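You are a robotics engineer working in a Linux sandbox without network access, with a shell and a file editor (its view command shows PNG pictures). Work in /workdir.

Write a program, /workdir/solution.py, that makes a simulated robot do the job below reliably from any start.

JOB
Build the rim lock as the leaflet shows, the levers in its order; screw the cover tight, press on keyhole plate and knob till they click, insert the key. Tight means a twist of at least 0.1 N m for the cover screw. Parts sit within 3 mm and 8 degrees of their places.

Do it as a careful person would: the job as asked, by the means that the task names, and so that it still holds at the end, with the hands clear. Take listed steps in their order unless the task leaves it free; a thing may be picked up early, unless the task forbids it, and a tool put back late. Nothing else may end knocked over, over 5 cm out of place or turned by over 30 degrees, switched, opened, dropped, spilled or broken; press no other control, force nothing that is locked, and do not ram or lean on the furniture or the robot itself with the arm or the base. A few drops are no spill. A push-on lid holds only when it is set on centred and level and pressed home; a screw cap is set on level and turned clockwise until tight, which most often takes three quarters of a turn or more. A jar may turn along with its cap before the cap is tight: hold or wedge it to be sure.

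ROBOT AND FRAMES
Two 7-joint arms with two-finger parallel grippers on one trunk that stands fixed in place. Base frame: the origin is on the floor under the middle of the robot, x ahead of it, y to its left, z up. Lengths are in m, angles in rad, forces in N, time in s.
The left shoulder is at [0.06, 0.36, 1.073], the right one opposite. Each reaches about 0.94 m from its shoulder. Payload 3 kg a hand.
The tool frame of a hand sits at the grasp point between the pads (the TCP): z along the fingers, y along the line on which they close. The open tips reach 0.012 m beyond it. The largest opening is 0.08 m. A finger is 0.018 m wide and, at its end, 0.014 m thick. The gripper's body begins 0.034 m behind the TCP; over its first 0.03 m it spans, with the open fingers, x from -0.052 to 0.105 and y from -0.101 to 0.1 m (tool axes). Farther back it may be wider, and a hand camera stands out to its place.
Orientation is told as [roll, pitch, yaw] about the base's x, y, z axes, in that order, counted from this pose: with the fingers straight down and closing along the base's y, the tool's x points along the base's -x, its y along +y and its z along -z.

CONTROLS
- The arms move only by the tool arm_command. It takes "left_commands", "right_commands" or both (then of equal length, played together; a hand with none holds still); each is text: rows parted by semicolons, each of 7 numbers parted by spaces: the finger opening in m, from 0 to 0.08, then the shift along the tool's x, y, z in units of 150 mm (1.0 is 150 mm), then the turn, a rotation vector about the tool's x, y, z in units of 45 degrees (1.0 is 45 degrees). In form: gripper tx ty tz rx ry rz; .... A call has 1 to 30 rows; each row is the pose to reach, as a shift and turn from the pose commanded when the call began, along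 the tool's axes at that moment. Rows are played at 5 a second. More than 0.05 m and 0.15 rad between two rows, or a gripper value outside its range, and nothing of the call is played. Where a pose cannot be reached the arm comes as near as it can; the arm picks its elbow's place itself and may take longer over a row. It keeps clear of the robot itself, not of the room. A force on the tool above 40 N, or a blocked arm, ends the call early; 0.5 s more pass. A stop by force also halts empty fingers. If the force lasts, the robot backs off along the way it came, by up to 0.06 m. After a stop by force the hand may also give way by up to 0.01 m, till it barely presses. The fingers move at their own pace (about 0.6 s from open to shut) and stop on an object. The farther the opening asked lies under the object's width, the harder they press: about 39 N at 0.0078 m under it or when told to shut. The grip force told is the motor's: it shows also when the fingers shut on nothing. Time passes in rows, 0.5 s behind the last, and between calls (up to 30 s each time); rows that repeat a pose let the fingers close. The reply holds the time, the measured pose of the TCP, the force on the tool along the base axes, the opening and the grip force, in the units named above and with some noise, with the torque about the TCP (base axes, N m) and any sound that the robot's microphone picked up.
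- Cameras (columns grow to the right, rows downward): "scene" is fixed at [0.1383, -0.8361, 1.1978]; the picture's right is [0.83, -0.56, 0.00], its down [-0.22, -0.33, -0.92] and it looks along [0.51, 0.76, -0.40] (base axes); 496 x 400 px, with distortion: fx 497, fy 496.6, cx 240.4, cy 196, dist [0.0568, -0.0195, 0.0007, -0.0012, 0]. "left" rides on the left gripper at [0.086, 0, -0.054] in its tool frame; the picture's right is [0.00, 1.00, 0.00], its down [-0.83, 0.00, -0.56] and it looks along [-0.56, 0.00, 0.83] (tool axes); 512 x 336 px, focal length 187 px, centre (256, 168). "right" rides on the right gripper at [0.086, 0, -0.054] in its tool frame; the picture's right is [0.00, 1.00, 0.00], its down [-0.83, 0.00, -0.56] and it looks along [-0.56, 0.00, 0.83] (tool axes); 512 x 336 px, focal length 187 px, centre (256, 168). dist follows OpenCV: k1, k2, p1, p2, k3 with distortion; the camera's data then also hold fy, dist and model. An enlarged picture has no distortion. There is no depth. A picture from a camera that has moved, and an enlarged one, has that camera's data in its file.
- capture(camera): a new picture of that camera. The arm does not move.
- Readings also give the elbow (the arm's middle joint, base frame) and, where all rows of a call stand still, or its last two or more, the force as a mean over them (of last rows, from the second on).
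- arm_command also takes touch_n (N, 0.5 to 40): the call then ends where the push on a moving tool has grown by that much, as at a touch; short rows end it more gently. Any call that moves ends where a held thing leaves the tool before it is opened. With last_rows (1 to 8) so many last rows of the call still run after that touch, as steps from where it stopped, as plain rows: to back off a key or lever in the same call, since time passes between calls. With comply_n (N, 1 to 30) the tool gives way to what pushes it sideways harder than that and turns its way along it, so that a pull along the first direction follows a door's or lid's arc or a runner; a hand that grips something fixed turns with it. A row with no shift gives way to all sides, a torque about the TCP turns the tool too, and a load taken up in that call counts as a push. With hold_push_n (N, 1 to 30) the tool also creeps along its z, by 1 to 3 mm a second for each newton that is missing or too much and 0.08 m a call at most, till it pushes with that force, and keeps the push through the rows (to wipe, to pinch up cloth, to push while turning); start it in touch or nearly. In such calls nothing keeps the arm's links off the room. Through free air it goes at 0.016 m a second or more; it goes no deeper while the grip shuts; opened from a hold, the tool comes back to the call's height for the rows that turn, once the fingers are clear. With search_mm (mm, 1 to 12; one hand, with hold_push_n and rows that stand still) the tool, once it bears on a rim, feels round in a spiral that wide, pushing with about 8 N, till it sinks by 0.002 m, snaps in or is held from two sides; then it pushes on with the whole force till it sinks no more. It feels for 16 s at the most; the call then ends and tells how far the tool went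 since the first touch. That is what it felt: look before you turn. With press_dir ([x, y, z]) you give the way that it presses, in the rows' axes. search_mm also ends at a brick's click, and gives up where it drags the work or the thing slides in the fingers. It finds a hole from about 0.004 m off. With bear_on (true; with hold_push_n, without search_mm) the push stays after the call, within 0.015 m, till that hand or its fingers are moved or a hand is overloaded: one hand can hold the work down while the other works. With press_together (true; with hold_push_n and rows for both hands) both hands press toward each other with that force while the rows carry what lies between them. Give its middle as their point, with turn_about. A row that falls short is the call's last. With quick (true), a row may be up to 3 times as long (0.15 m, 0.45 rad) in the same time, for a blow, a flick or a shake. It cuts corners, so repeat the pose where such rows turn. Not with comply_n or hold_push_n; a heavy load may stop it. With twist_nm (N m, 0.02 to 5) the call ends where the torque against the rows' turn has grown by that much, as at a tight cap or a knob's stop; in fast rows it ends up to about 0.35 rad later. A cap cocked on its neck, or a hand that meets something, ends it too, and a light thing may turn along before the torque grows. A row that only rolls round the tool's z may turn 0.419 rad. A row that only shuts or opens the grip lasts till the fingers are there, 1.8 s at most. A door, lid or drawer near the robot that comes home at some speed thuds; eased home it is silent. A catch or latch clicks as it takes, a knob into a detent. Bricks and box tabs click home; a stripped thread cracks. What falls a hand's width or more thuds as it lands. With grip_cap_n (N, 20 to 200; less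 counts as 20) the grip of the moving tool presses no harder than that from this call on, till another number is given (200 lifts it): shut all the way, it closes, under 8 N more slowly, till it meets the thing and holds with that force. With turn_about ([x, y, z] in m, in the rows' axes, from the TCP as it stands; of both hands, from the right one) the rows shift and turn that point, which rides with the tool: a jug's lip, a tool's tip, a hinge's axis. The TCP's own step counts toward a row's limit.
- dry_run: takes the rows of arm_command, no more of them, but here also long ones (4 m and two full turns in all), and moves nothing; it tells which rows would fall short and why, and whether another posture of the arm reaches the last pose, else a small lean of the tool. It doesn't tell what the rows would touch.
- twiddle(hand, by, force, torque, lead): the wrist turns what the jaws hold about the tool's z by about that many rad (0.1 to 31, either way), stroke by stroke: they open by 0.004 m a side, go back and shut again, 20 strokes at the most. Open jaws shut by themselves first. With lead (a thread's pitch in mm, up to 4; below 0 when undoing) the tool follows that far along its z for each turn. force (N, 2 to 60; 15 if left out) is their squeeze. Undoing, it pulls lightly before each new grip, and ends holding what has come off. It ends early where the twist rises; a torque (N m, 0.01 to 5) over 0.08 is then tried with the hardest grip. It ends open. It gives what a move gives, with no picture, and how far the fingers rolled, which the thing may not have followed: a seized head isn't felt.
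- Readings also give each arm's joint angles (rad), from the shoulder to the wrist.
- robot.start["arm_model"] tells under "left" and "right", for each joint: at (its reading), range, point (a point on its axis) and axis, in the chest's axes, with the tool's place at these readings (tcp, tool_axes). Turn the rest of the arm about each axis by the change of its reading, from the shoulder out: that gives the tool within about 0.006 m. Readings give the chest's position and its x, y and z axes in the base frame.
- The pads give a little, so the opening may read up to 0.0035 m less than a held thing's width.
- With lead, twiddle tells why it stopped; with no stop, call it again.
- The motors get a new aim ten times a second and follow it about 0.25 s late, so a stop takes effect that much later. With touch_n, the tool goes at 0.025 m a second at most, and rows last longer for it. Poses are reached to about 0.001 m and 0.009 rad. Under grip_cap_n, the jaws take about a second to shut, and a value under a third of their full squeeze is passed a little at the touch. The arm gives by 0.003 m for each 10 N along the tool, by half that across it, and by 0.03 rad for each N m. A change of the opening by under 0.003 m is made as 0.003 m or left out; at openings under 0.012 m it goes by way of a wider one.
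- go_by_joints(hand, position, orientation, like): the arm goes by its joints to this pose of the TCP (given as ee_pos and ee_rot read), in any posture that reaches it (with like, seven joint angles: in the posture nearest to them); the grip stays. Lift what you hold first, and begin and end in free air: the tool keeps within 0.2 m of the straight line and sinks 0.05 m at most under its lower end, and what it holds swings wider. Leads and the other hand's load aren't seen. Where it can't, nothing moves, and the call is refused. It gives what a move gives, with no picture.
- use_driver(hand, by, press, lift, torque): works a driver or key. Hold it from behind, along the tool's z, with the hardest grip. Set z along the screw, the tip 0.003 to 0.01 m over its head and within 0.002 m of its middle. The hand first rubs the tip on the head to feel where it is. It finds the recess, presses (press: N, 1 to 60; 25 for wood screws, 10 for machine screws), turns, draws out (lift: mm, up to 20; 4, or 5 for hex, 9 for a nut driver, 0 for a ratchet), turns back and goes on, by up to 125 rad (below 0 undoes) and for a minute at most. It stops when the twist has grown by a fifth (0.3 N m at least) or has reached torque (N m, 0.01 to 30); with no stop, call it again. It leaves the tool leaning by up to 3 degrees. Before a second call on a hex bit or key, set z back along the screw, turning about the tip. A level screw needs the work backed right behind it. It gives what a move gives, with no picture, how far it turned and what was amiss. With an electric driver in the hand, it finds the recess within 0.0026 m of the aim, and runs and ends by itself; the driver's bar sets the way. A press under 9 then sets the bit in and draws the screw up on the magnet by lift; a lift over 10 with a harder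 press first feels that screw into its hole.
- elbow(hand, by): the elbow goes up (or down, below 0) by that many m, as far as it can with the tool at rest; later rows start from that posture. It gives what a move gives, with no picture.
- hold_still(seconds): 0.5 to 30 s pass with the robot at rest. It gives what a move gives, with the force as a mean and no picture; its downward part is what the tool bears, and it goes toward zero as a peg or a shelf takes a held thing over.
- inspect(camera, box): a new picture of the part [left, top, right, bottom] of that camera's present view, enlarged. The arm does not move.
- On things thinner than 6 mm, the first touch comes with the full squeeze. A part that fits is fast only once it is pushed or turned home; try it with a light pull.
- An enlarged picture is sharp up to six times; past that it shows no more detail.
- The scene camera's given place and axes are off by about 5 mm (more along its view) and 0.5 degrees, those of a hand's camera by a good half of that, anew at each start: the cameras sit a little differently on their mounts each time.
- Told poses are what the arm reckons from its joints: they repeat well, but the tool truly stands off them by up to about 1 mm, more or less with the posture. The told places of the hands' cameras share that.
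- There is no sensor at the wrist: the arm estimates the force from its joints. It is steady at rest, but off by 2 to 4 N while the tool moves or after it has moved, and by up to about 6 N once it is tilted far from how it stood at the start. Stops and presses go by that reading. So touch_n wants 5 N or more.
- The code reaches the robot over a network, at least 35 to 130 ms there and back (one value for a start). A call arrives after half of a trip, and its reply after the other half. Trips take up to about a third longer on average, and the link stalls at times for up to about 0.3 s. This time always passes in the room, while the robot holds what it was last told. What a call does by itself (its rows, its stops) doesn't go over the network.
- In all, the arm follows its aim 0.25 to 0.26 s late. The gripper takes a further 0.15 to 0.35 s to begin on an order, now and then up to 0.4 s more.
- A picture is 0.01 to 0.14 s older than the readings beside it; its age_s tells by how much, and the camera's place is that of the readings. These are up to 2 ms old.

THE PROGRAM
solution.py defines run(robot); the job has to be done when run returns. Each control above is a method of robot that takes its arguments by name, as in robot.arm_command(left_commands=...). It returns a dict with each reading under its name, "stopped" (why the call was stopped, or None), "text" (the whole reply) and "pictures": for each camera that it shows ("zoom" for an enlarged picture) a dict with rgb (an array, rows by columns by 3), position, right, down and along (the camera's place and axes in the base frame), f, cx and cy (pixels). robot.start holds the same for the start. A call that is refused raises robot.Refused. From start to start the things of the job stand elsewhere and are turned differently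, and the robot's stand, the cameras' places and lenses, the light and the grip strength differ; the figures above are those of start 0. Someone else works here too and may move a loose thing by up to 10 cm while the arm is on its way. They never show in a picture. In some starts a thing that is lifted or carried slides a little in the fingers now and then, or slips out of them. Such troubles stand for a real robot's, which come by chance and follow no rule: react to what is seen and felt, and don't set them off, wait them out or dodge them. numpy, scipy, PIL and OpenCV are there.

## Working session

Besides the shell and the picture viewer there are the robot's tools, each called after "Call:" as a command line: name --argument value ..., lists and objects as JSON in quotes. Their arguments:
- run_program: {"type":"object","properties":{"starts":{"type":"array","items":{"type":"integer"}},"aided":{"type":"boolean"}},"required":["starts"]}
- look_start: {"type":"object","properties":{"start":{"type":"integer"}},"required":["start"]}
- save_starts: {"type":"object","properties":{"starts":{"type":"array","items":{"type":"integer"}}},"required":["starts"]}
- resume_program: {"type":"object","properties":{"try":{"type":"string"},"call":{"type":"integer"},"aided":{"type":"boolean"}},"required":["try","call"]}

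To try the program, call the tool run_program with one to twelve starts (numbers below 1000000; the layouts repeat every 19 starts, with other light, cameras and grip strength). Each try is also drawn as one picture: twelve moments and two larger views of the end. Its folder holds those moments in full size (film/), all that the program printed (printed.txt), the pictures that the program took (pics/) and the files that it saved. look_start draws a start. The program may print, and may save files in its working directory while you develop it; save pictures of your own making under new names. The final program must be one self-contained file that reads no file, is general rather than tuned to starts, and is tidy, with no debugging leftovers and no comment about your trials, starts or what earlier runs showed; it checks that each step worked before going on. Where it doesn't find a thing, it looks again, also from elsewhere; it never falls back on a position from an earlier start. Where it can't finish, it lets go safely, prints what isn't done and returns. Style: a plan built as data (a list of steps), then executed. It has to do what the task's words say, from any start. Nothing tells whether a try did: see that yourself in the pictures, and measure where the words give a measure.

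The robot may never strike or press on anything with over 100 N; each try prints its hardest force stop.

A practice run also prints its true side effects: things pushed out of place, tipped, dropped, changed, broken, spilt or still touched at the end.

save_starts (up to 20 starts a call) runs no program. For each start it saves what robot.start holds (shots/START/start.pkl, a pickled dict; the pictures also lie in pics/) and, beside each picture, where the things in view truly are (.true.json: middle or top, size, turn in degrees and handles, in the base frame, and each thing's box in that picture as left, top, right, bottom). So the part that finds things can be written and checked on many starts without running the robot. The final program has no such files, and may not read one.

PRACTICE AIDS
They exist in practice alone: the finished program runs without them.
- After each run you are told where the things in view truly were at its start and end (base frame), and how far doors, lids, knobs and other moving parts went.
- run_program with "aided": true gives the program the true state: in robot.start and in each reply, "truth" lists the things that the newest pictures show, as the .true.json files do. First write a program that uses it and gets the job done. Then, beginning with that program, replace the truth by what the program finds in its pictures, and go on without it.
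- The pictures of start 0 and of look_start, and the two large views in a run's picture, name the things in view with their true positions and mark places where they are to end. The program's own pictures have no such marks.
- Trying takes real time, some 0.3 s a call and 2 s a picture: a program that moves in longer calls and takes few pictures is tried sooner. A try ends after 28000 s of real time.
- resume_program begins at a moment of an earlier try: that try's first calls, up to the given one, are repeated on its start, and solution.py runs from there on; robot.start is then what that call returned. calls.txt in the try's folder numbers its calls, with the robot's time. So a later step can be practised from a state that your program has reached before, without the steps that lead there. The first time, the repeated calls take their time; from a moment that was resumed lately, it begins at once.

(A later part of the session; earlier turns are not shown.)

```bash
cd /workdir; cat dev.py; cat w/x_dev.py; grep -n -A14 "^SCREW\b\|^DRIVER\b" src/b_models.py; grep -n "SCREW_POSTS" src/*.py; grep -n "STEP 20" -A40 runs/041_start71/log.txt | cut -c1-220 | tail -32
```

```text
#!/usr/bin/env python3
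"""usage: dev.py STOP [try step] [extra.py]: builds a dev solution.py; prints the call to resume at"""
import sys,pickle,zlib,base64,subprocess,glob
a=sys.argv[1:]; sk=[x[5:] for x in a if x.startswith('skip=')]; a=[x for x in a if not x.startswith('skip=')]; SK=[i for r in (sk[0].split(',') if sk else []) for i in range(int(r.split('-')[0]),int(r.split('-')[-1])+1)]; extra=[x for x in a if x.endswith('.py')]; a=[x for x in a if x not in extra]; st=''
if len(a)>1:
    raw=open(glob.glob(f'/workdir/runs/{a[1]}*')[0]+'/state%02d.pkl'%int(a[2]),'rb').read(); st=base64.b64encode(zlib.compress(raw)).decode(); print('resume',glob.glob(f'/workdir/runs/{a[1]}*')[0].split('/')[-1],'call',pickle.loads(raw)['n'])
open('/workdir/w/x_cfg.py','w').write(f'STOP={a[0]}\nSKIP={SK}\nKEEP=True\nSTATE="{st}"\n')
subprocess.run(['python3','/workdir/build.py','/workdir/w/x_cfg.py','/workdir/w/x_dev.py',*extra])
import pickle,time,base64,zlib,re,sys
np.set_printoptions(suppress=True,linewidth=200,precision=2)
LOG=open('log.txt','w'); T0=time.time(); SPENT={}; CAP=[100*60]
_print=print
def log(*a): _print(*a,file=LOG,flush=True)
TN={'case':'rim lock case','bolt':'dead bolt','latch':'bevelled latch','follower':'brass follower','cover':'black lock cover','rose':'brass rose','spring':'latch spring','link':'copper link','snib':'snib slide','spindle':'square spindle','key':'long door key'}
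class Counting:
    def __init__(s,r,n): s.r,s.n,s.start,s.truth,s.t=r,n,r.start,{},0; s.Refused=r.Refused
    def __getattr__(s,k):
        f=getattr(s.r,k)
        def g(**kw):
            if time.time()-T0>CAP[0]: CAP[0]=1e9; raise TimeoutError('real time cap')
            t0=time.time()
            try: o=f(**kw)
            except s.Refused as e: log('  REFUSED',k,e); raise
            s.n+=1; SPENT[k]=SPENT.get(k,0)+time.time()-t0
            tr=o.get('truth') or []
            for t in (tr.get('things',[]) if isinstance(tr,dict) else tr):
                p=s.truth.get(t['name']); s.truth[t['name']]=t
                if p is None or np.abs(np.subtract(p['centre'],t['centre'])).max()>.0025 or abs(wrap(p['yaw']-t['yaw']))>3 or abs(p['tilt']-t['tilt'])>3: log('    TRUE',t['name'],np.array(t['centre'])*1e3,t['yaw'],t['tilt'])
            if k not in('inspect','capture'):
                h='left' if 'left_commands' in kw or kw.get('hand')=='left' else 'right'; s.t=o.get('t',0)
                extra=[l for l in o['text'].split('\n') if not re.match(r'(t:|(left|right)_(ee|wrist|moment|grip|grasp|joint|elbow)|chest|\w+ joints allow)',l)]
                log('  #%d %s %s rows=%d %s p=%s w=%.1f F=%s t=%.0f %s'%(s.n,k[:7],h[0],kw.get(h+'_commands','').count(';')+1,{a:b for a,b in kw.items() if 'commands' not in a} or '',np.array(o[h+'_ee_pos'])*1e3,o[h+'_gripper_width']*1e3,np.array(o[h+'_wrist_force']).round(1),s.t,' | '.join(extra)[:400]))
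                if k=='use_driver': log('DRIVER stopped=',o['stopped'],{q:o[q] for q in o if not q.startswith(('left_','right_','chest','text','pictures','truth','stopped'))},o['right_moment'],np.degrees(o['right_ee_rot']),'real',round(time.time()-t0)); log('TEXT',' | '.join(extra))
            return o
        return g
NF=[0]; _bf=best_fit
def kname(s): return next((n for n,k in KINDS.items() if k.shape is s),'closed' if s is CLOSED_CASE.shape else 'PALM' if s is PALM else 'FINGER')
def best_fit(pictures,shape,guesses,doubt,**o):
    f=_bf(pictures,shape,guesses,doubt,**o); name=kname(shape).split()[-1]; NF[0]+=1
    d=to_vector(inverse(guesses[0])@f.pose); who=sys._getframe(1).f_code.co_name
    if who=='follow': who=sys._getframe(2).f_code.co_name
    if who=='in_lock': who=sys._getframe(3).f_code.co_name
    log('  fit%d %s %s p=%s yaw %.1f tilt %.1f share %.2f n %d d0=%s %s'%(NF[0],who,name,f.pose[:3,3],yaw_of(f.pose),tilt_of(f.pose),f.share,f.count,d[:3],np.degrees(d[3:])))
    if KEEP and (who!='view_lock' or f.share<.6): pickle.dump(dict(name=name,pics=[dict(rgb=cv2.imencode('.jpg',p.rgb,[1,95,cv2.IMWRITE_JPEG_SAMPLING_FACTOR,cv2.IMWRITE_JPEG_SAMPLING_FACTOR_444])[1],f=p.focal,c=p.centre,camera=p.camera,blockers=[(kname(s),T) for s,T in p.blockers]) for p in pictures],guesses=guesses,doubt=doubt,o=o,pose=f.pose),open('fit%03d.pkl'%NF[0],'wb'))
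    return f
def snapshot(w,i):
    st=dict(i=i,n=w.robot.n,loose=w.bench.loose,built=w.bench.built,order=w.lever_order,tints=w.lookout.tints,clicked=w.clicked,homes=w.homes,holder=w.holder and w.holder.side,held=w.held,grasp=w.held and {k:getattr(w.grasp,k) for k in('tool','source','target','opening')},arms=[{k:getattr(a,k) for k in('aim','opening','correction','offset')} for a in(w.left,w.right)])
    pickle.dump(st,open('state%02d.pkl'%i,'wb'))
def restore(w,st):
    fix=lambda D:{k:from_vector(to_vector(v)) for k,v in D.items()}
    w.bench.loose.update(fix(st['loose'])); w.bench.built.update(fix(st['built'])); w.lever_order=st['order']; w.lookout.tints=st.get('tints',{}); w.clicked=st.get('clicked',set()); w.homes=st.get('homes',{})
    if st.get('held'): w.held=st['held']; w.holder=getattr(w,st['holder']); w.grasp=Grasp(KINDS[w.held].grips[0],**st['grasp'])
    w.right.read(w.robot.hold_still(seconds=0.5)); o=w.robot.hold_still(seconds=0.5)
    for a,d in zip((w.left,w.right),st['arms']): a.__dict__.update(d); a.read(o); np.abs(a.aim-a.pose).max()>2 and (print("REPLAY OFF",(a.aim-a.pose)[:3,3]),setattr(a,'aim',a.pose))
    for s in PLAN:
        if s.skill is Locksmith.fit: w.seats[s.arguments[0]]=s.arguments[1]
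        if s.skill is Locksmith.fit_lever and w.lever_order: w.seats[w.lever_order[s.arguments[0]]]=s.arguments[1]
def print(*a): _print(*a); log('PRINT',*a)
def run(robot):
    st=pickle.loads(zlib.decompress(base64.b64decode(STATE))) if STATE else None
    w=Locksmith(Counting(robot,st['n'] if st else 0))
    if st: restore(w,st)
    log('BEGIN',time.strftime('%H:%M:%S')); fails=0
    for i in range(st['i'] if st else 0,min(STOP,len(PLAN))):
        if i in SKIP: continue
        log('STEP',i,PLAN[i].label,'real',round(time.time()-T0),'cpu',round(time.process_time()),{k:round(v) for k,v in SPENT.items()})
        try: ok=w.attempt(PLAN[i])
        except Exception: import traceback; print('CRASH',traceback.format_exc()[-500:]); ok=False; fails-=i>1
        if not ok:
            print('FAILED',i); fails+=1
            if i<2 or fails>1 or CAP[0]>1e8: break
            try: w.put_back()
            except Setback as e: print(e)
        snapshot(w,i+1)
    if 'after' in globals(): after(w)
    w.stand_back(); log('END',time.strftime('%H:%M:%S'),{k:round(v) for k,v in SPENT.items()})
    _print('end',time.strftime('%H:%M'),round(time.time()-T0),'s')
322:SCREW = Kind(make_screw(), 0, (Grip(0, 0, 0, 11, 11.4, 14, up_to(9), round=True, sink=1.5),),
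323-             sides=((75, 0), (180, 0)), shows_yaw=False, stands=False)
324:DRIVER = Kind(make_screwdriver(), 0, (Grip(0, 0, 0, 25, 108, 117, round=True),
325-                                      Grip(0, 0, 0, 6, 78, 87, round=True)),
326-              sides=((86.4, 0),), shows_yaw=False, stands=False)
327-KINDS = {
328-    "case": Kind(make_case(), handles=tuple(Grip(x, -54.5, 90, 3, 12, 20) for x in (12, -8, -28))),
329-    "follower": Kind(make_follower(), 360, (Grip(0, 0, 0, 18, 9, 16, round=True),),
330-                     sides=((90, 75), (90, -75), (180, 0)),
331-                     spares=(*(Grip(0, 0, across, 18, 9, 16, round=True) for across in (45, 90, 135)),
332-                             Grip(0, -5.5, 90, 29, 2, 7), end_to_end(0, 20))),
333-    "latch": Kind(make_latch(), 360, (Grip(69.5, 3.5, 0, 39, 9, 16),),
334-                  (Grip(69.5, 0, 0, 39, 8.7, 16, up_to(33)), *round_pin(-8, 4, 8.7, 16)), ((90, 0), (90, 172.6)),
335-                  (Grip(59, 0, 90, 20, 5, 12), Grip(40, 0, 90, 8, 0.6, 6), end_to_end(62, 19))),
336-    "snib": Kind(make_snib(), 360, (Grip(0, 0, 90, 20, 10, 16), Grip(0, -11, 0, 16, 10, 16)),
337-                 sides=((90, 0), (90, 90), (90, 180), (90, 270)), spares=(Grip(0, 0, 0, 16.4, 10, 16),)),
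338-    "spring": Kind(make_spring(), 180, (Grip(0, 0, 90, 8, 1.5, 5.3, (-18, 18, 24)),), vague=0.1),
src/b_models.py:66:SCREW_POSTS = ((52, -41), (-62, -40))
src/b_models.py:86:    solids += [lathe(*at, [(6.5, FLOOR), (6.5, RIM)]) for at in SCREW_POSTS]
src/b_models.py:89:    holes = [(arc(*at, 2.5), RIM) for at in SCREW_POSTS] + [(arc(*KEYWAY, 3.5), FLOOR)]
src/b_models.py:136:    holes = [arc(*at, 3.3) for at in (PIVOT, (62, 44), *SCREW_POSTS)] + [arc(*HUB, 6.55), keyhole(*KEYWAY)]
src/h_plan.py:35:    fitting("first screw", flat(*SCREW_POSTS[0], 22.2), 5, slack=1.4, wiggle=True),
src/h_plan.py:36:    fitting("second screw", flat(*SCREW_POSTS[1], 22.2), 5, slack=1.4, wiggle=True),
712-  #647 arm_com l rows=1  p=[606.  -63.4 759.9] w=26.4 F=[-0.8  0.9  1. ] t=1113 left_mean force: [-0.94, 0.92, 0.86] | right_mean force: [-0.15, -1.17, 0.3] | stops so far: 1, the hardest at 40 N
713-  #648 arm_com l rows=14  p=[635.  -66.2 879.4] w=26.4 F=[-1.4  0.1  0. ] t=1117 left_mean force: [-1.56, -0.03, -0.2] | right_mean force: [-0.36, -1.22, 0.39] | stops so far: 1, the hardest at 40 N
714-  #649 arm_com r rows=13  p=[ 636.  -155.9  948.4] w=19.4 F=[ 1.4 -0.2  1.8] t=1120 stops so far: 1, the hardest at 40 N
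715-  #650 arm_com r rows=1  p=[ 636.  -156.   948.4] w=48.4 F=[ 1.3 -0.3  1.9] t=1121 left_mean force: [-1.37, -0.34, 0.06] | right_mean force: [1.34, -0.19, 1.85] | stops so far: 1, the hardest at 40 N
716-  fit123 driver_in_hand screwdriver p=[635.21  16.98 798.31] yaw 1.1 tilt 50.1 share 0.58 n 137 d0=[-0.76 -2.78  1.36] [0.04 0.98 0.28]
717-  #653 arm_com r rows=2  p=[ 639.6 -152.1  940. ] w=48.4 F=[ 0.7 -1.5  2.2] t=1123 stops so far: 1, the hardest at 40 N
718-  #654 arm_com r rows=11 {'touch_n': 8} p=[ 639.1 -117.4  910.8] w=48.4 F=[ 2.  -2.2  1.9] t=1126 stops so far: 1, the hardest at 40 N
719-  #655 arm_com r rows=1  p=[ 639.2 -117.5  910.9] w=29.0 F=[ 2.  -2.2  2.1] t=1128 left_mean force: [-1.66, -0.45, -0.07] | right_mean force: [2.08, -2.14, 1.97] | stops so far: 1, the hardest at 40 N
720-  #656 arm_com l rows=1  p=[635.1 -66.2 879.5] w=50.4 F=[-1.7 -0.6  0.8] t=1129 left_mean force: [-1.72, -0.51, 0.53] | right_mean force: [2.14, -2.18, 1.9] | stops so far: 1, the hardest at 40 N
721-  #657 arm_com l rows=6  p=[634.7  -8.5 920.6] w=50.4 F=[-1.9 -0.3 -0.5] t=1130 stops so far: 1, the hardest at 40 N
722-  #658 hold_st r rows=1 {'seconds': 0.5} p=[ 639.2 -117.5  910.6] w=29.0 F=[ 2.  -2.3  1.9] t=1132 left_mean force: [-1.89, -0.18, -0.52] | right_mean force: [2.12, -2.19, 1.9] | stops so far: 1, the hardest at 40 N
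723-  #659 arm_com l rows=20  p=[587.2 366.1 931. ] w=50.4 F=[0.  0.9 0.1] t=1136 stops so far: 1, the hardest at 40 N
724-  #660 arm_com l rows=6  p=[578.9 428.2 931.3] w=50.4 F=[-0.8  0.   0.3] t=1138 left_mean force: [-0.92, 0.17, 0.29] | right_mean force: [2.22, -1.6, 1.06] | stops so far: 1, the hardest at 40 N
725-  #661 arm_com r rows=14  p=[ 729.4 -129.6  965.5] w=29.0 F=[-0.9 -1.4 -0.7] t=1141 left_mean force: [-0.81, -0.56, -0.35] | right_mean force: [-0.79, -1.52, -0.34] | stops so far: 1, the hardest at 40 N
726-  #662 arm_com l rows=18  p=[574.   52.6 851.2] w=50.4 F=[-0.6  0.7 -0.1] t=1146 stops so far: 1, the hardest at 40 N
727-  #663 arm_com l rows=1  p=[573.9  52.6 851. ] w=80.1 F=[-0.3  0.8  0.1] t=1147 left_mean force: [-0.54, 0.56, -0.03] | right_mean force: [0.53, -1.62, -0.23] | stops so far: 1, the hardest at 40 N
728-  fit124 view_lock closed p=[769.44 -77.12 742.86] yaw -88.6 tilt 0.4 share 0.78 n 403 d0=[0.27 1.72 0.16] [ 0.06 -0.09  0.02]
729-  fit125 view_lock closed p=[763.76 -70.8  742.78] yaw -87.6 tilt 0.6 share 0.48 n 320 d0=[-6.45 -5.52 -0.05] [-0.13  0.49  1.  ]
730-  fit126 driver_in_hand screwdriver p=[ 729.55 -127.97  793.57] yaw 0.1 tilt 0.7 share 0.69 n 71 d0=[0.67 1.37 3.85] [ 0.37 -0.3   0.02]
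731-  fit127 measure_screw screw p=[ 729.49 -129.89  758.53] yaw -88.6 tilt 0.2 share 0.66 n 71 d0=[ 0.1  -0.57  0.03] [-0.18 -0.13  0.  ]
732-  #668 arm_com r rows=3  p=[ 730.9 -131.3  954.1] w=29.0 F=[ 0.1 -0.6  0.1] t=1150 stops so far: 1, the hardest at 40 N
733-  #669 arm_com r rows=3  p=[ 730.3 -131.3  951.2] w=29.0 F=[-0.3 -1.3  0.3] t=1151 stops so far: 1, the hardest at 40 N
734-  #670 arm_com r rows=3  p=[ 730.9 -130.9  951.3] w=29.0 F=[ 0.6 -0.7  0.8] t=1152 stops so far: 1, the hardest at 40 N
735-  #671 use_dri r rows=1 {'hand': 'right', 'by': 12.566370614359172, 'press': 10, 'lift': 4, 'torque': 0.25} p=[ 723.3 -128.9  941.3] w=29.0 F=[ 1.3 -1.4  0.2] t=1215 left_mean force: [-0.49, 0.19, -0.29] | right_mean
736-DRIVER stopped= the bit has found no recess {'t': 1215.0, 'stops so far': '1, the hardest at 40 N', 'turned': 0.0} [0.12, 0.27, 0.03] [ -0.06  -1.83 145.19] real 364
737-TEXT left_mean force: [-0.49, 0.19, -0.29] | right_mean force: [0.12, -1.32, 3.29] | stops so far: 1, the hardest at 40 N | turned: 0.0 | stopped: the bit has found no recess
738-  #672 arm_com r rows=4  p=[ 723.5 -128.8  960.9] w=29.0 F=[ 0.8 -0.5 -0.6] t=1216 stops so far: 1, the hardest at 40 N
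739-  #673 arm_com r rows=20  p=[ 729.4 -131.1  961. ] w=29.0 F=[ 0.3 -0.6 -0.3] t=1221 stops so far: 1, the hardest at 40 N
740-  #674 arm_com r rows=7  p=[ 731.5 -131.9  961.8] w=29.0 F=[ 0.1 -1.2 -1.2] t=1223 left_mean force: [-1.05, -0.21, 0.58] | right_mean force: [0.09, -0.98, -1.16] | stops so far: 1, the hardest at 40 N
741-  fit128 view_lock closed p=[769.46 -77.38 742.63] yaw -88.5 tilt 0.4 share 0.77 n 401 d0=[ 0.27  0.02 -0.24] [ 0.01 -0.06  0.03]
742-  fit129 view_lock closed p=[764.71 -72.38 741.96] yaw -88.0 tilt 0.3 share 0.48 n 319 d0=[-5.12 -4.63 -0.63] [-0.39  0.35  0.51]
743-  fit130 driver_in_hand screwdriver p=[ 730.12 -130.51  789.59] yaw 0.2 tilt 0.5 share 0.68 n 76 d0=[-0.28 -0.37  0.15] [-0.07 -0.01  0.01]
```

```bash
cd /workdir; cat src/f_lookout.py; sed -n 1,140p src/b_models.py
```

```text
from e_bench import *

# ----------------------------------------------------------------------------
# Looking for things and measuring them
# ----------------------------------------------------------------------------

PAINTS = {"red": (1.0, 0.0, 0.0), "yellow": (1.0, 0.85, 0.0), "green": (0.0, 1.0, 0.2), "blue": (0.0, 0.25, 1.0)}
LEVERS = [f"{colour} lever" for colour in LEVER_COLOURS]
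PAINTED = grid((6, 1), (7, 1)) + (16, 0, 3)


def colour_at(picture, points):
    pixels = picture.project(points)
    pixels = np.rint(pixels[picture.inside(pixels)]).astype(int)
    return np.median(picture.rgb[pixels[:, 1], pixels[:, 0]], axis=0) if len(pixels) else np.zeros(3)


def tint_of(colour):
    return (colour + 1) / (colour + 1).sum()


def name_paints(samples):
    """Which lever each of five colour samples shows, and whether that is clear."""
    samples = np.asarray(samples, float) + 1
    best = None
    for order in permutations(LEVER_COLOURS):
        tints = np.log(samples / samples[order.index("white")])
        tints -= tints.mean(1, keepdims=True)
        matches = [unit(tint) @ unit(PAINTS[colour] - np.mean(PAINTS[colour]))
                   for tint, colour in zip(tints, order) if colour != "white"]
        if best is None or sum(matches) > sum(best[0]):
            best = matches, order
    return [f"{colour} lever" for colour in best[1]], min(best[0]) > 0.7


class Lookout:
    """Keeps the bench's poses true to what the hands' cameras see."""

    SIDES = {
        "left": ((570, 970, 0, 470),
                 {"tray": pose(), "bolt": pose(), "latch": pose(), "follower": pose(), "rose": shift(z=8)}),
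        "right": ((570, 970, -580, 30),
                  {"case": shift(z=3), "rack": pose(), "cover": pose(), "screwdriver": DRIVER.rests()[1]}),
    }
    FOUND, SEEN, SPOTTED, CLEAR, SURE = 0.42, 0.4, 0.5, 0.6, 0.75

    def __init__(self, bench, arms):
        self.bench, self.arms, self.tints = bench, arms, {}

    def screen(self, pictures, arm, *without):
        """Tells the pictures what stands in their way."""
        hands = [body for other in self.arms for body in fingers_at(other.pose, other.width)]
        hands += [(PALM, other.pose) for other in self.arms if other is not arm]
        for picture in pictures:
            picture.blockers = hands + self.bench.bodies("mat", "leaflet", *without)
        return pictures

    def overview(self, arm, area, zoom=3):
        region = at_height(rectangle(area[0] - 20, area[1] + 20, area[2] - 30, area[3] + 30), TABLE)
        return arm.panorama(region, zoom)

    def survey(self, arm):
        """Notes what is still unknown on this arm's side; tells whether nothing is missing now."""
        area, rests = self.SIDES[arm.side]
        picture = self.overview(arm, area)
        for name, rest in rests.items():
            if name not in self.bench.loose:
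                fit = search(picture, KINDS[name], area, [TABLE], [rest])[0]
                if fit.score > self.FOUND:
                    self.bench.loose[name] = fit.pose
        wanted = list(rests)
        if "case" in self.bench.loose:
            self.bench.loose.setdefault("mat", lifted(self.bench.pose("case"), -3))
        if "rack" in rests and "rack" in self.bench.loose:
            for name, place in RACK_PLACES.items():
                self.bench.loose.setdefault(name, self.bench.pose("rack") @ place)
        if "tray" in rests:
            wanted += LEVERS
            if LEVERS[0] not in self.bench.loose:
                self.find_levers(picture, area)
        return all(name in self.bench.loose for name in wanted)

    def find_levers(self, picture, area):
        places = []
        for fit in search(picture, LEVER, area, [TABLE + 16], count=14):
            middle = apply(fit.pose, LEVER.shape.middle)
            if fit.score > self.FOUND and all(
                    np.linalg.norm(middle - apply(other, LEVER.shape.middle)) > 25 for other in places):
                places.append(fit.pose)
        if len(places) >= len(LEVERS):
            samples = [colour_at(picture, apply(place, PAINTED)) for place in places[:len(LEVERS)]]
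            names, clear = name_paints(samples)
            if clear:
                self.bench.loose.update(zip(names, places))
                self.tints.update(zip(names, map(tint_of, samples)))

    def read_leaflet(self, arm):
        """The levers in the leaflet's order, from the icons of its five lever panels; None if unclear."""
        shape, sheet = KINDS["leaflet"].shape, flat(945, -80, TABLE + 8.4)
        picture = arm.panorama(apply(sheet, shape.corners * (1, 1.7, 1.1)), 3)
        guesses = best_guesses([picture], shape, [sheet @ turn("z", yaw) for yaw in np.arange(-16, 17, 1.5)],
                               grid((80, 4), (200, 4)), 3, 6)
        fit = best_fit([picture], shape, guesses, [10, 10, 1, 0.3, 0.3, 5], reaches=(6, 4, 3, 2, 1.5, 1.5))
        paints = [apply(fit.pose @ LEANING, grid((1, 0.25), (1, 0.25)) + icon) for icon in LEVER_ICONS]
        if fit.share < 0.7 or not picture.unblocked(np.vstack(paints), 3).all():
            return None
        self.bench.loose["leaflet"] = fit.pose
        names, clear = name_paints([colour_at(picture, paint) for paint in paints])
        return names if clear else None

    def is_itself(self, pictures, name, place):
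        """Tells a lever from the others by its paint, which has to show."""
        if name not in LEVERS:
            return True
        paint = apply(place, PAINTED)
        picture = max(pictures, key=lambda picture: picture.unblocked(paint).sum())
        paint = paint[picture.unblocked(paint)]
        tints = np.array([tint_of(colour_at(picture, paint)), *(self.tints[lever] for lever in LEVERS)])
        tints -= self.tints["white lever"]
        hues = tints / (np.linalg.norm(tints, axis=1, keepdims=True) + 0.22)
        return len(paint) > 10 and name == LEVERS[np.linalg.norm(hues[1:] - hues[0], axis=1).argmin()]

    def at_rest(self, name, fit, way=(0, 0, 1)):
        """The fit set down along the way into its place in the rack, or on what is under it, if that is near."""
        if name in RACK_PLACES:
            miss = (self.bench.pose("rack") @ RACK_PLACES[name] - fit.pose)[:3, 3]
            if np.linalg.norm(miss) < 8 and tilt_of(fit.pose) < 8:
                return Fit(pose(miss[2] * np.divide(way, way[2])) @ fit.pose, fit.share, fit.count)
        place = self.bench.ground_of(name).settled(self.bench.kind(name).shape, fit.pose, way)
        return fit if place is None else Fit(place, fit.share, fit.count)

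    def spot(self, pictures, name, area, likely=()):
        """The poses in which two views of an area show a thing, the clearest first.

        It may be in one of the `likely` poses, or anywhere else, also on other things or on its side.
        """
        kind, ground = self.bench.kind(name), self.bench.ground_of(name)
        shape, heights = kind.shape, TABLE + np.array((2, 14, 28) if kind.grips else (2,))
        twins = [self.bench.pose(other) for other in (*self.bench.loose, *self.bench.built)
                 if other != name and KINDS[other] is kind and (other in self.bench.loose or name not in LEVERS)]
        starts = []
        for picture in pictures:
            picture.blockers = picture.blockers[:2]
            for rough in search(picture, kind, area, heights, kind.rests(), count=12):
                sight = picture.camera[:3, 3] - apply(rough.pose, shape.middle)
                rises = TABLE + np.arange(-3, 40, 1.5) - shape.bottom(rough.pose)
                starts.append((rough.pose, np.outer(rises / sight[2], sight), False))
        starts += [(place, grid((3, 1), (3, 1), (3, 1)), True) for place in likely]
        self.hide_behind_others(pictures, name)
        fits = [(self.fit_among(pictures, shape, [start], shifts), is_likely) for start, shifts, is_likely in starts]
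        for fit, _ in sorted(fits, key=lambda row: -row[0].score)[:4]:
            if fit.share < self.SURE:
                askew = [swung(fit.pose, shape.middle, (0, x, y)) for x, y, _ in grid((24, 6), (24, 6))]
                fits.append((self.fit_among(pictures, shape, askew, grid((6, 2), (6, 2), (10, 2))), False))
        ranked, least = [], self.SPOTTED - 0.14 * bool(self.bench.load_of(name))
        for fit, is_likely in fits:
            place = fit.pose if is_likely else ground.settled(shape, fit.pose)
            if (place is not None and fit.share > least and self.is_itself(pictures, name, fit.pose)
                    and all(apart(place, twin) > 6 for twin in twins)):
                ranked.append((fit.score + 0.05 * is_likely, place))
        places = []
        for _, place in sorted(ranked, key=lambda row: -row[0]):
            if all(np.abs(apply(place, shape.corners) - apply(other, shape.corners)).max() > 5 for other in places):
                places.append(place)
        return places

    def fit_among(self, pictures, shape, places, shifts):
        return best_fit(pictures, shape, best_guesses(pictures, shape, places, shifts, 1.5, 1), [5, 5, 5, 4, 4, 5],
                        reaches=(3, 2, 1.5, 1, 0.7, 0.6), frame=pose(shape.middle))

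    def hide_behind_others(self, pictures, name):
        for picture in pictures:
            picture.blockers = picture.blockers[:2] + self.bench.bodies("mat", "leaflet", name,
                                                                        *self.bench.load_of(name))

    def confirm(self, pictures, name, guess):
        """Fits a thing to close pictures from several sides; what rides on it has moved along."""
        self.hide_behind_others(pictures, name)
        change = guess @ inverse(self.bench.pose(name))
        for picture in pictures:
            picture.blockers += [(KINDS[part].shape, change @ self.bench.pose(part))
                                 for part in self.bench.load_of(name) if part != "cover"]
        return self.at_rest(name, self.follow(pictures, self.bench.kind(name), guess, [3, 3, 3, 5, 5, 5], 4, 6, 4))

    def follow(self, pictures, kind, guess, doubt, reach, swing, rise=0.0, tilts=0, prior=None):
        """Fits a thing near its guessed pose.

        It may be off by `reach` mm aside, `rise` mm in height, `swing` degrees of yaw and `tilts` steps of tilt.
        """
        if not kind.shows_yaw and tilt_of(guess) < 30:
            swing, doubt = 0, [*doubt[:5], 0.01]
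        slack = float(np.clip(reach / 8, 0.5, 1.5))
        step = np.degrees(2 * slack / kind.shape.radius)
        places = [swung(guess, kind.shape.middle, angles)
                  for angles in grid((swing, step), (tilts, 1), (tilts, 1)) * (1, *2 * [min(2 * step, 12)])]
        shifts = grid((reach, slack), (reach, slack), (rise, slack))
        guesses = best_guesses(pictures, kind.shape, places, shifts, slack, 2 + tilts)
        frame = pose(kind.shape.middle) @ level_frame(guess)
        return best_fit(pictures, kind.shape, [guess, *guesses], doubt, favour=0.03 + kind.vague, frame=frame,
                        prior=prior)

    def check(self, arm, name):
        """Measures a loose thing anew from close by."""
        guess, kind = self.bench.pose(name), self.bench.kind(name)
        picture = arm.look(apply(guess, kind.shape.corners), 8)
        pictures = self.screen([picture], arm, name)
        fit = self.follow(pictures, kind, guess, [3, 3, 0.6, 0.4, 0.4, 4], 6, 6)
        if fit.share < self.SURE:
            askew = self.follow(pictures, kind, guess, [3, 3, 3, 6, 6, 4], 12, 12, 9, 2)
            if askew.share > max(fit.share + 0.12 + kind.vague, self.SPOTTED):
                sight = picture.camera[:3, 3] - apply(askew.pose, kind.shape.middle)
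                fit = self.at_rest(name, askew, sight)
        if fit.share < self.SEEN or not self.is_itself(pictures, name, fit.pose):
            raise Setback(f"the {name} is not where it was", name)
        if self.bench.carrier_of(name) == "rack" and name in RACK_PLACES:
            rack = self.bench.pose("rack")
            if apart(fit.pose, rack @ RACK_PLACES[name]) < 8:
                self.bench.put("rack", pose((fit.pose - rack @ RACK_PLACES[name])[:3, 3]) @ rack)
        self.bench.put(name, fit.pose)

    def view_lock(self, arms, points):
        """Each arm's picture of these points; the first arm tells where the lock is, the others follow it."""
        kind, views = self.bench.kind("case"), []
        for arm in arms:
            guess = self.bench.pose("case")
            pair = [arm.look(apply(guess, kind.shape.corners)), arm.look(points, 6)]
            self.screen(pair, arm, "case", *(["cover"] if kind is CLOSED_CASE else []))
            fit = self.follow(pair, kind, guess, [3, 3, 1.5, 0.5, 0.5, 3], 9 if views else 5, 3)
            if fit.share > self.SEEN:
                if not views:
                    self.bench.put("case", fit.pose)
                pair[1].camera = self.bench.pose("case") @ inverse(fit.pose) @ pair[1].camera
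                views.append((arm, pair[1]))
            elif not views:
                raise Setback("the lock is not where it was", "case")
        return views

    def screened(self, views, name):
        return [self.screen([picture], arm, name)[0] for arm, picture in views]

    def in_hand(self, views, name, tool, grasp):
        """Fits a held part, which may have slid or swung between the pads, or been gripped askew."""
        kind, pictures, best = KINDS[name], self.screened(views, name), None
        spin = 0.01 if not kind.shows_yaw else 4 if grasp.grip.round else 0.7
        step = np.degrees(1.6 / kind.shape.radius)
        for slide, swing, cock in ((6, 3 * step, 0), (12, 30, 0), (6, 15, 24)):
            places = [tool @ turn("yxz", angles) @ inverse(grasp.tool) for angles in grid((swing, step), (cock, 8))]
            slides = grid((slide, 0.75), (cock / 8, 1), (slide, 0.75)) @ tool[:3, :3].T
            guesses = [tool @ inverse(grasp.tool), *best_guesses(pictures, kind.shape, places, slides, 0.75, 2)]
            fit = best_fit(pictures, kind.shape, guesses, [1.5, 0.4 + cock / 24, 1.5, 0.5 + cock / 8, 2, spin],
                           favour=0.06 + kind.vague, frame=grasp.tool)
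            if best is None or fit.share > best.share + 0.1 + kind.vague:
                best = fit
            if best.share > self.CLEAR:
                break
        return best

    def driver_in_hand(self, views, tool, grasp, swing):
        """Fits the held screwdriver, which may have swung by so many degrees; its far end shifts much with that."""
        pictures, guess = self.screened(views, "screwdriver"), tool @ inverse(grasp.tool)
        places = [tool @ turn("y", angle) @ inverse(grasp.tool) for angle, _, _ in grid((swing, 2))]
        guesses = best_guesses(pictures, DRIVER.shape, places, grid((10, 1), (10, 1), (10, 1)), 1.0, 3)
        return best_fit(pictures, DRIVER.shape, [guess, *guesses], [2, 1, 2, 1.5, 4, 1.5], favour=0.03,
                        frame=grasp.tool, prior=guess)

    def in_lock(self, views, name, guess, play, rise=0.0):
        """Fits a part in the lock; it may stand about `play` mm off the guess, and lean a little."""
        doubt = [1.5, 1.5, play, 2 * play, 2 * play, 3 * play]
        return self.follow(self.screened(views, name), KINDS[name], guess, doubt, 2 + play, 3 * play, rise, int(play),
                           None if rise else guess)
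from a_geometry import *

# ----------------------------------------------------------------------------
# The hand
# ----------------------------------------------------------------------------

DOWN = pose(rotation=np.diag([-1.0, 1.0, -1.0]))
MOUNT = shift(86.1, 0, -53.6) @ turn("y", -34.21) @ turn("z", 90)
TIP_REACH, TIP_HALF, TIP_RADIUS = 12.2, 8.8, 4.45


def make_finger():
    """A finger in the tool's axes; y counts outward from its pad, which has crossed grooves."""
    def slab(outline, y, side):
        return np.c_[side * outline[:, 0], np.full(len(outline), y), outline[:, 1]]

    def tip(x, z):
        corner = arc(TIP_HALF - TIP_RADIUS, TIP_REACH - TIP_RADIUS, TIP_RADIUS, 0, 90, 5)
        return np.vstack([[(x, z), (TIP_HALF, z)], corner, [(x, TIP_REACH)]])

    solids = []
    for side in (-1, 1):
        solids.append(np.vstack([slab(tip(2.16, 5.68), 0.06, side), slab(tip(0, 3.52), 1.6, side)]))
        solids.append(np.vstack([slab(rectangle(2.16, TIP_HALF, -5.33, 1.36), 0.06, side),
                                 slab(rectangle(0, TIP_HALF, -5.33, 3.52), 1.6, side)]))
    for z, depths in ((-5.33, (1.6, 9.65)), (-5.82, (9.65, 14.45))):
        solids.append(np.vstack([slab(tip(0, z), y, side) for y in depths for side in (-1, 1)]))
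    solids.append(np.vstack([at_height(rectangle(-9.06, 9.06, 8.16, 15.62), -5.82),
                             at_height(rectangle(-10.46, 10.46, 18.52, 26.4), -24)]))
    return Shape(solids)


def make_palm():
    """The gripper's body with the box on its back, the camera on its stalk, and the wrist."""
    def across(outline, half):
        return np.array([(x, y, z) for x, z in outline for y in (-half, half)], float)

    body = [box(-18, 18, -95, 95, -40, -34), box(-21, 21, -101, 101, -60, -40), box(-32, 32, -104, 104, -105, -90)]
    return Shape([np.vstack(body), box(-52, -20, -17, 17, -86, -44), lathe(0, 0, [(50, -150), (50, -100)]),
                  across([(92, -45), (73, -59), (92, -84), (111, -70)], 14),
                  across([(80, -62), (85, -75), (30, -105), (25, -92)], 8)], spacing=2.0)


FINGER = make_finger()
PALM = make_palm()
FINGER_SKIN = Shape([box(-TIP_HALF, TIP_HALF, 0, 14.45, -5.8, TIP_REACH), FINGER.volumes[-1]]).skin(1.6)
PALM_SKIN = PALM.skin(4.0)


def fingers_at(tool, width):
    return [(FINGER, tool @ turn("z", side) @ shift(y=width / 2)) for side in (0, 180)]


@lru_cache(maxsize=64)
def finger_points(width):
    return np.vstack([apply(place, FINGER_SKIN) for _, place in fingers_at(np.eye(4), width)])


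# ----------------------------------------------------------------------------
# The lock's parts and what they lie on; each has its origin in its underside
# ----------------------------------------------------------------------------

TABLE = 740.0
FLOOR, RIM, LID = 3.0, 24.0, 27.0
PIVOT, HUB, KEYWAY = (-22, -14), (-50, 38), (10, -38)
SCREW_POSTS = ((52, -41), (-62, -40))


def pin(x, y, radius, z0, z1, taper=1.8):
    return lathe(x, y, [(radius, z0), (radius, z1 - taper), (radius - taper / 2.1, z1)], 16)


def keyhole(x, y):
    return np.vstack([arc(x, y, 3.55, -55, 235, 16), [(x - 2.05, y - 13), (x + 2.05, y - 13)]])


def make_case():
    walls = [(-78, -75, -56, 56), (-75, 75, -56, -53), (-75, 21.4, 53, 56), (30.6, 75, 53, 56),
             (75, 78, -56, -26.6), (75, 78, -1.4, 11.4), (75, 78, 32.6, 56)]
    solids = [box(-78, 78, -56, 56, 0, FLOOR), box(21.4, 30.6, 53, 56, FLOOR, 8),
              box(-45, -42, 16, 28, FLOOR, 10)]
    solids += [box(*wall, FLOOR, RIM) for wall in walls]
    solids += [pin(*at, 2.8, FLOOR, 30, 2.0) for at in (PIVOT, (62, 44))]
    solids += [pin(14, y, 2, FLOOR, 12) for y in (15.5, 28.5)]
    solids += [pin(*arc(*HUB, 11.4, angle, angle, 1)[0], 2, FLOOR, 9) for angle in (45, 135, 215, 325)]
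    solids += [lathe(*at, [(6.5, FLOOR), (6.5, RIM)]) for at in SCREW_POSTS]
    solids += [box(x - 1.4, x + 1.4, y - 1.2, y + 1.2, FLOOR, 8)
               for x in (-39.5, -17.5) for y in (16.25, 27.75)]
    holes = [(arc(*at, 2.5), RIM) for at in SCREW_POSTS] + [(arc(*KEYWAY, 3.5), FLOOR)]
    return Shape(solids, [loop(at_height(*hole)) for hole in holes], spacing=1.5)


def make_follower():
    return Shape([lathe(0, 0, [(9, 0), (9, 20)]), box(-4, 4, -20, -7, 0, 8), pin(0, -16, 2, 8, 17)],
                 opening(rectangle(-4.3, 4.3, -4.3, 4.3), 0, 20))


def make_latch():
    head = [(50, -10), (80, -10), (89, 7), (89, 10), (50, 10)]
    return Shape([box(-14, 50, -4, 4, 0, 8), prism(head, 0, 19), box(69.6, 74.4, 10, 14.8, 0, 19),
                  pin(-8, 0, 2, 8, 17)])


def make_snib():
    return Shape([box(-8, 8, -10, -2, 0, 19.8), box(-4.2, 4.2, -2, 2, 6, 19.8),
                  soft_box(-8.2, 8.2, 2, 10, 0, 20, 1.8)])


def make_spring():
    """The coil as a tube along x."""
    lying = shift(z=4) @ turn("y", 90)
    rims = [(apply(lying, rim), apply(turn("y", 90), facing)) for rim, facing in opening(arc(0, 0, 2.95), -13, 13)]
    return Shape([apply(lying, lathe(0, 0, [(3.9, -13), (3.9, 13)]))], rims, spacing=0.7)


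def make_bolt():
    return Shape([box(-42, 48, -9, 9, 0, 3), box(48, 78, -12, 12, 0, 20), pin(14, 0, 2.15, 3, 20)],
                 opening(rectangle(-38, -18.9, -3.1, 3.1), 0, 3))


def make_link():
    return Shape([prism(np.vstack([arc(21, 0, 6, -90, 90, 9), arc(-21, 0, 6, 90, 270, 9)]), 0, 4)],
                 opening(arc(21, 0, 2.5, count=16), 0, 4) + opening(arc(-21, 0, 2.5, count=16), 0, 4))


def make_lever():
    heel = np.vstack([arc(0, 0, 8, 108, 252, 9), [(14, -13), (25, -13), (25, 13), (14, 13)]])
    toe = [(39, -13), (52, -13), (62, -8.5), (62, 9), (57, 13), (39, 13)]
    holes = (arc(0, 0, 3.1, count=16), rectangle(33.3, 38.7, -3.1, 3.1), rectangle(47.1, 53, -3.1, 3.1))
    return Shape([prism(heel, 0, 3), box(25, 39, -10, 13, 0, 3), prism(toe, 0, 3)],
                 [rim for hole in holes for rim in opening(hole, 0, 3)]
                 + [loop(at_height([(6, -9.7), (6, 9.7)], 3)), loop(at_height([(25, -13), (25, 13)], 3))])


def make_cover():
    holes = [arc(*at, 3.3) for at in (PIVOT, (62, 44), *SCREW_POSTS)] + [arc(*HUB, 6.55), keyhole(*KEYWAY)]
    return Shape([prism(rounded(-78, 78, -56, 56, 1.5, 3), 0, 3), soft_box(-14, 34, -3.4, 10.1, 1, 13.4, 2)]
                 + [pin(KEYWAY[0] + x, KEYWAY[1], 1.5, 3, 6.5, 1.2) for x in (-9, 9)],
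                 [rim for hole in holes for rim in opening(hole, 0, 3)], spacing=1.5)
```

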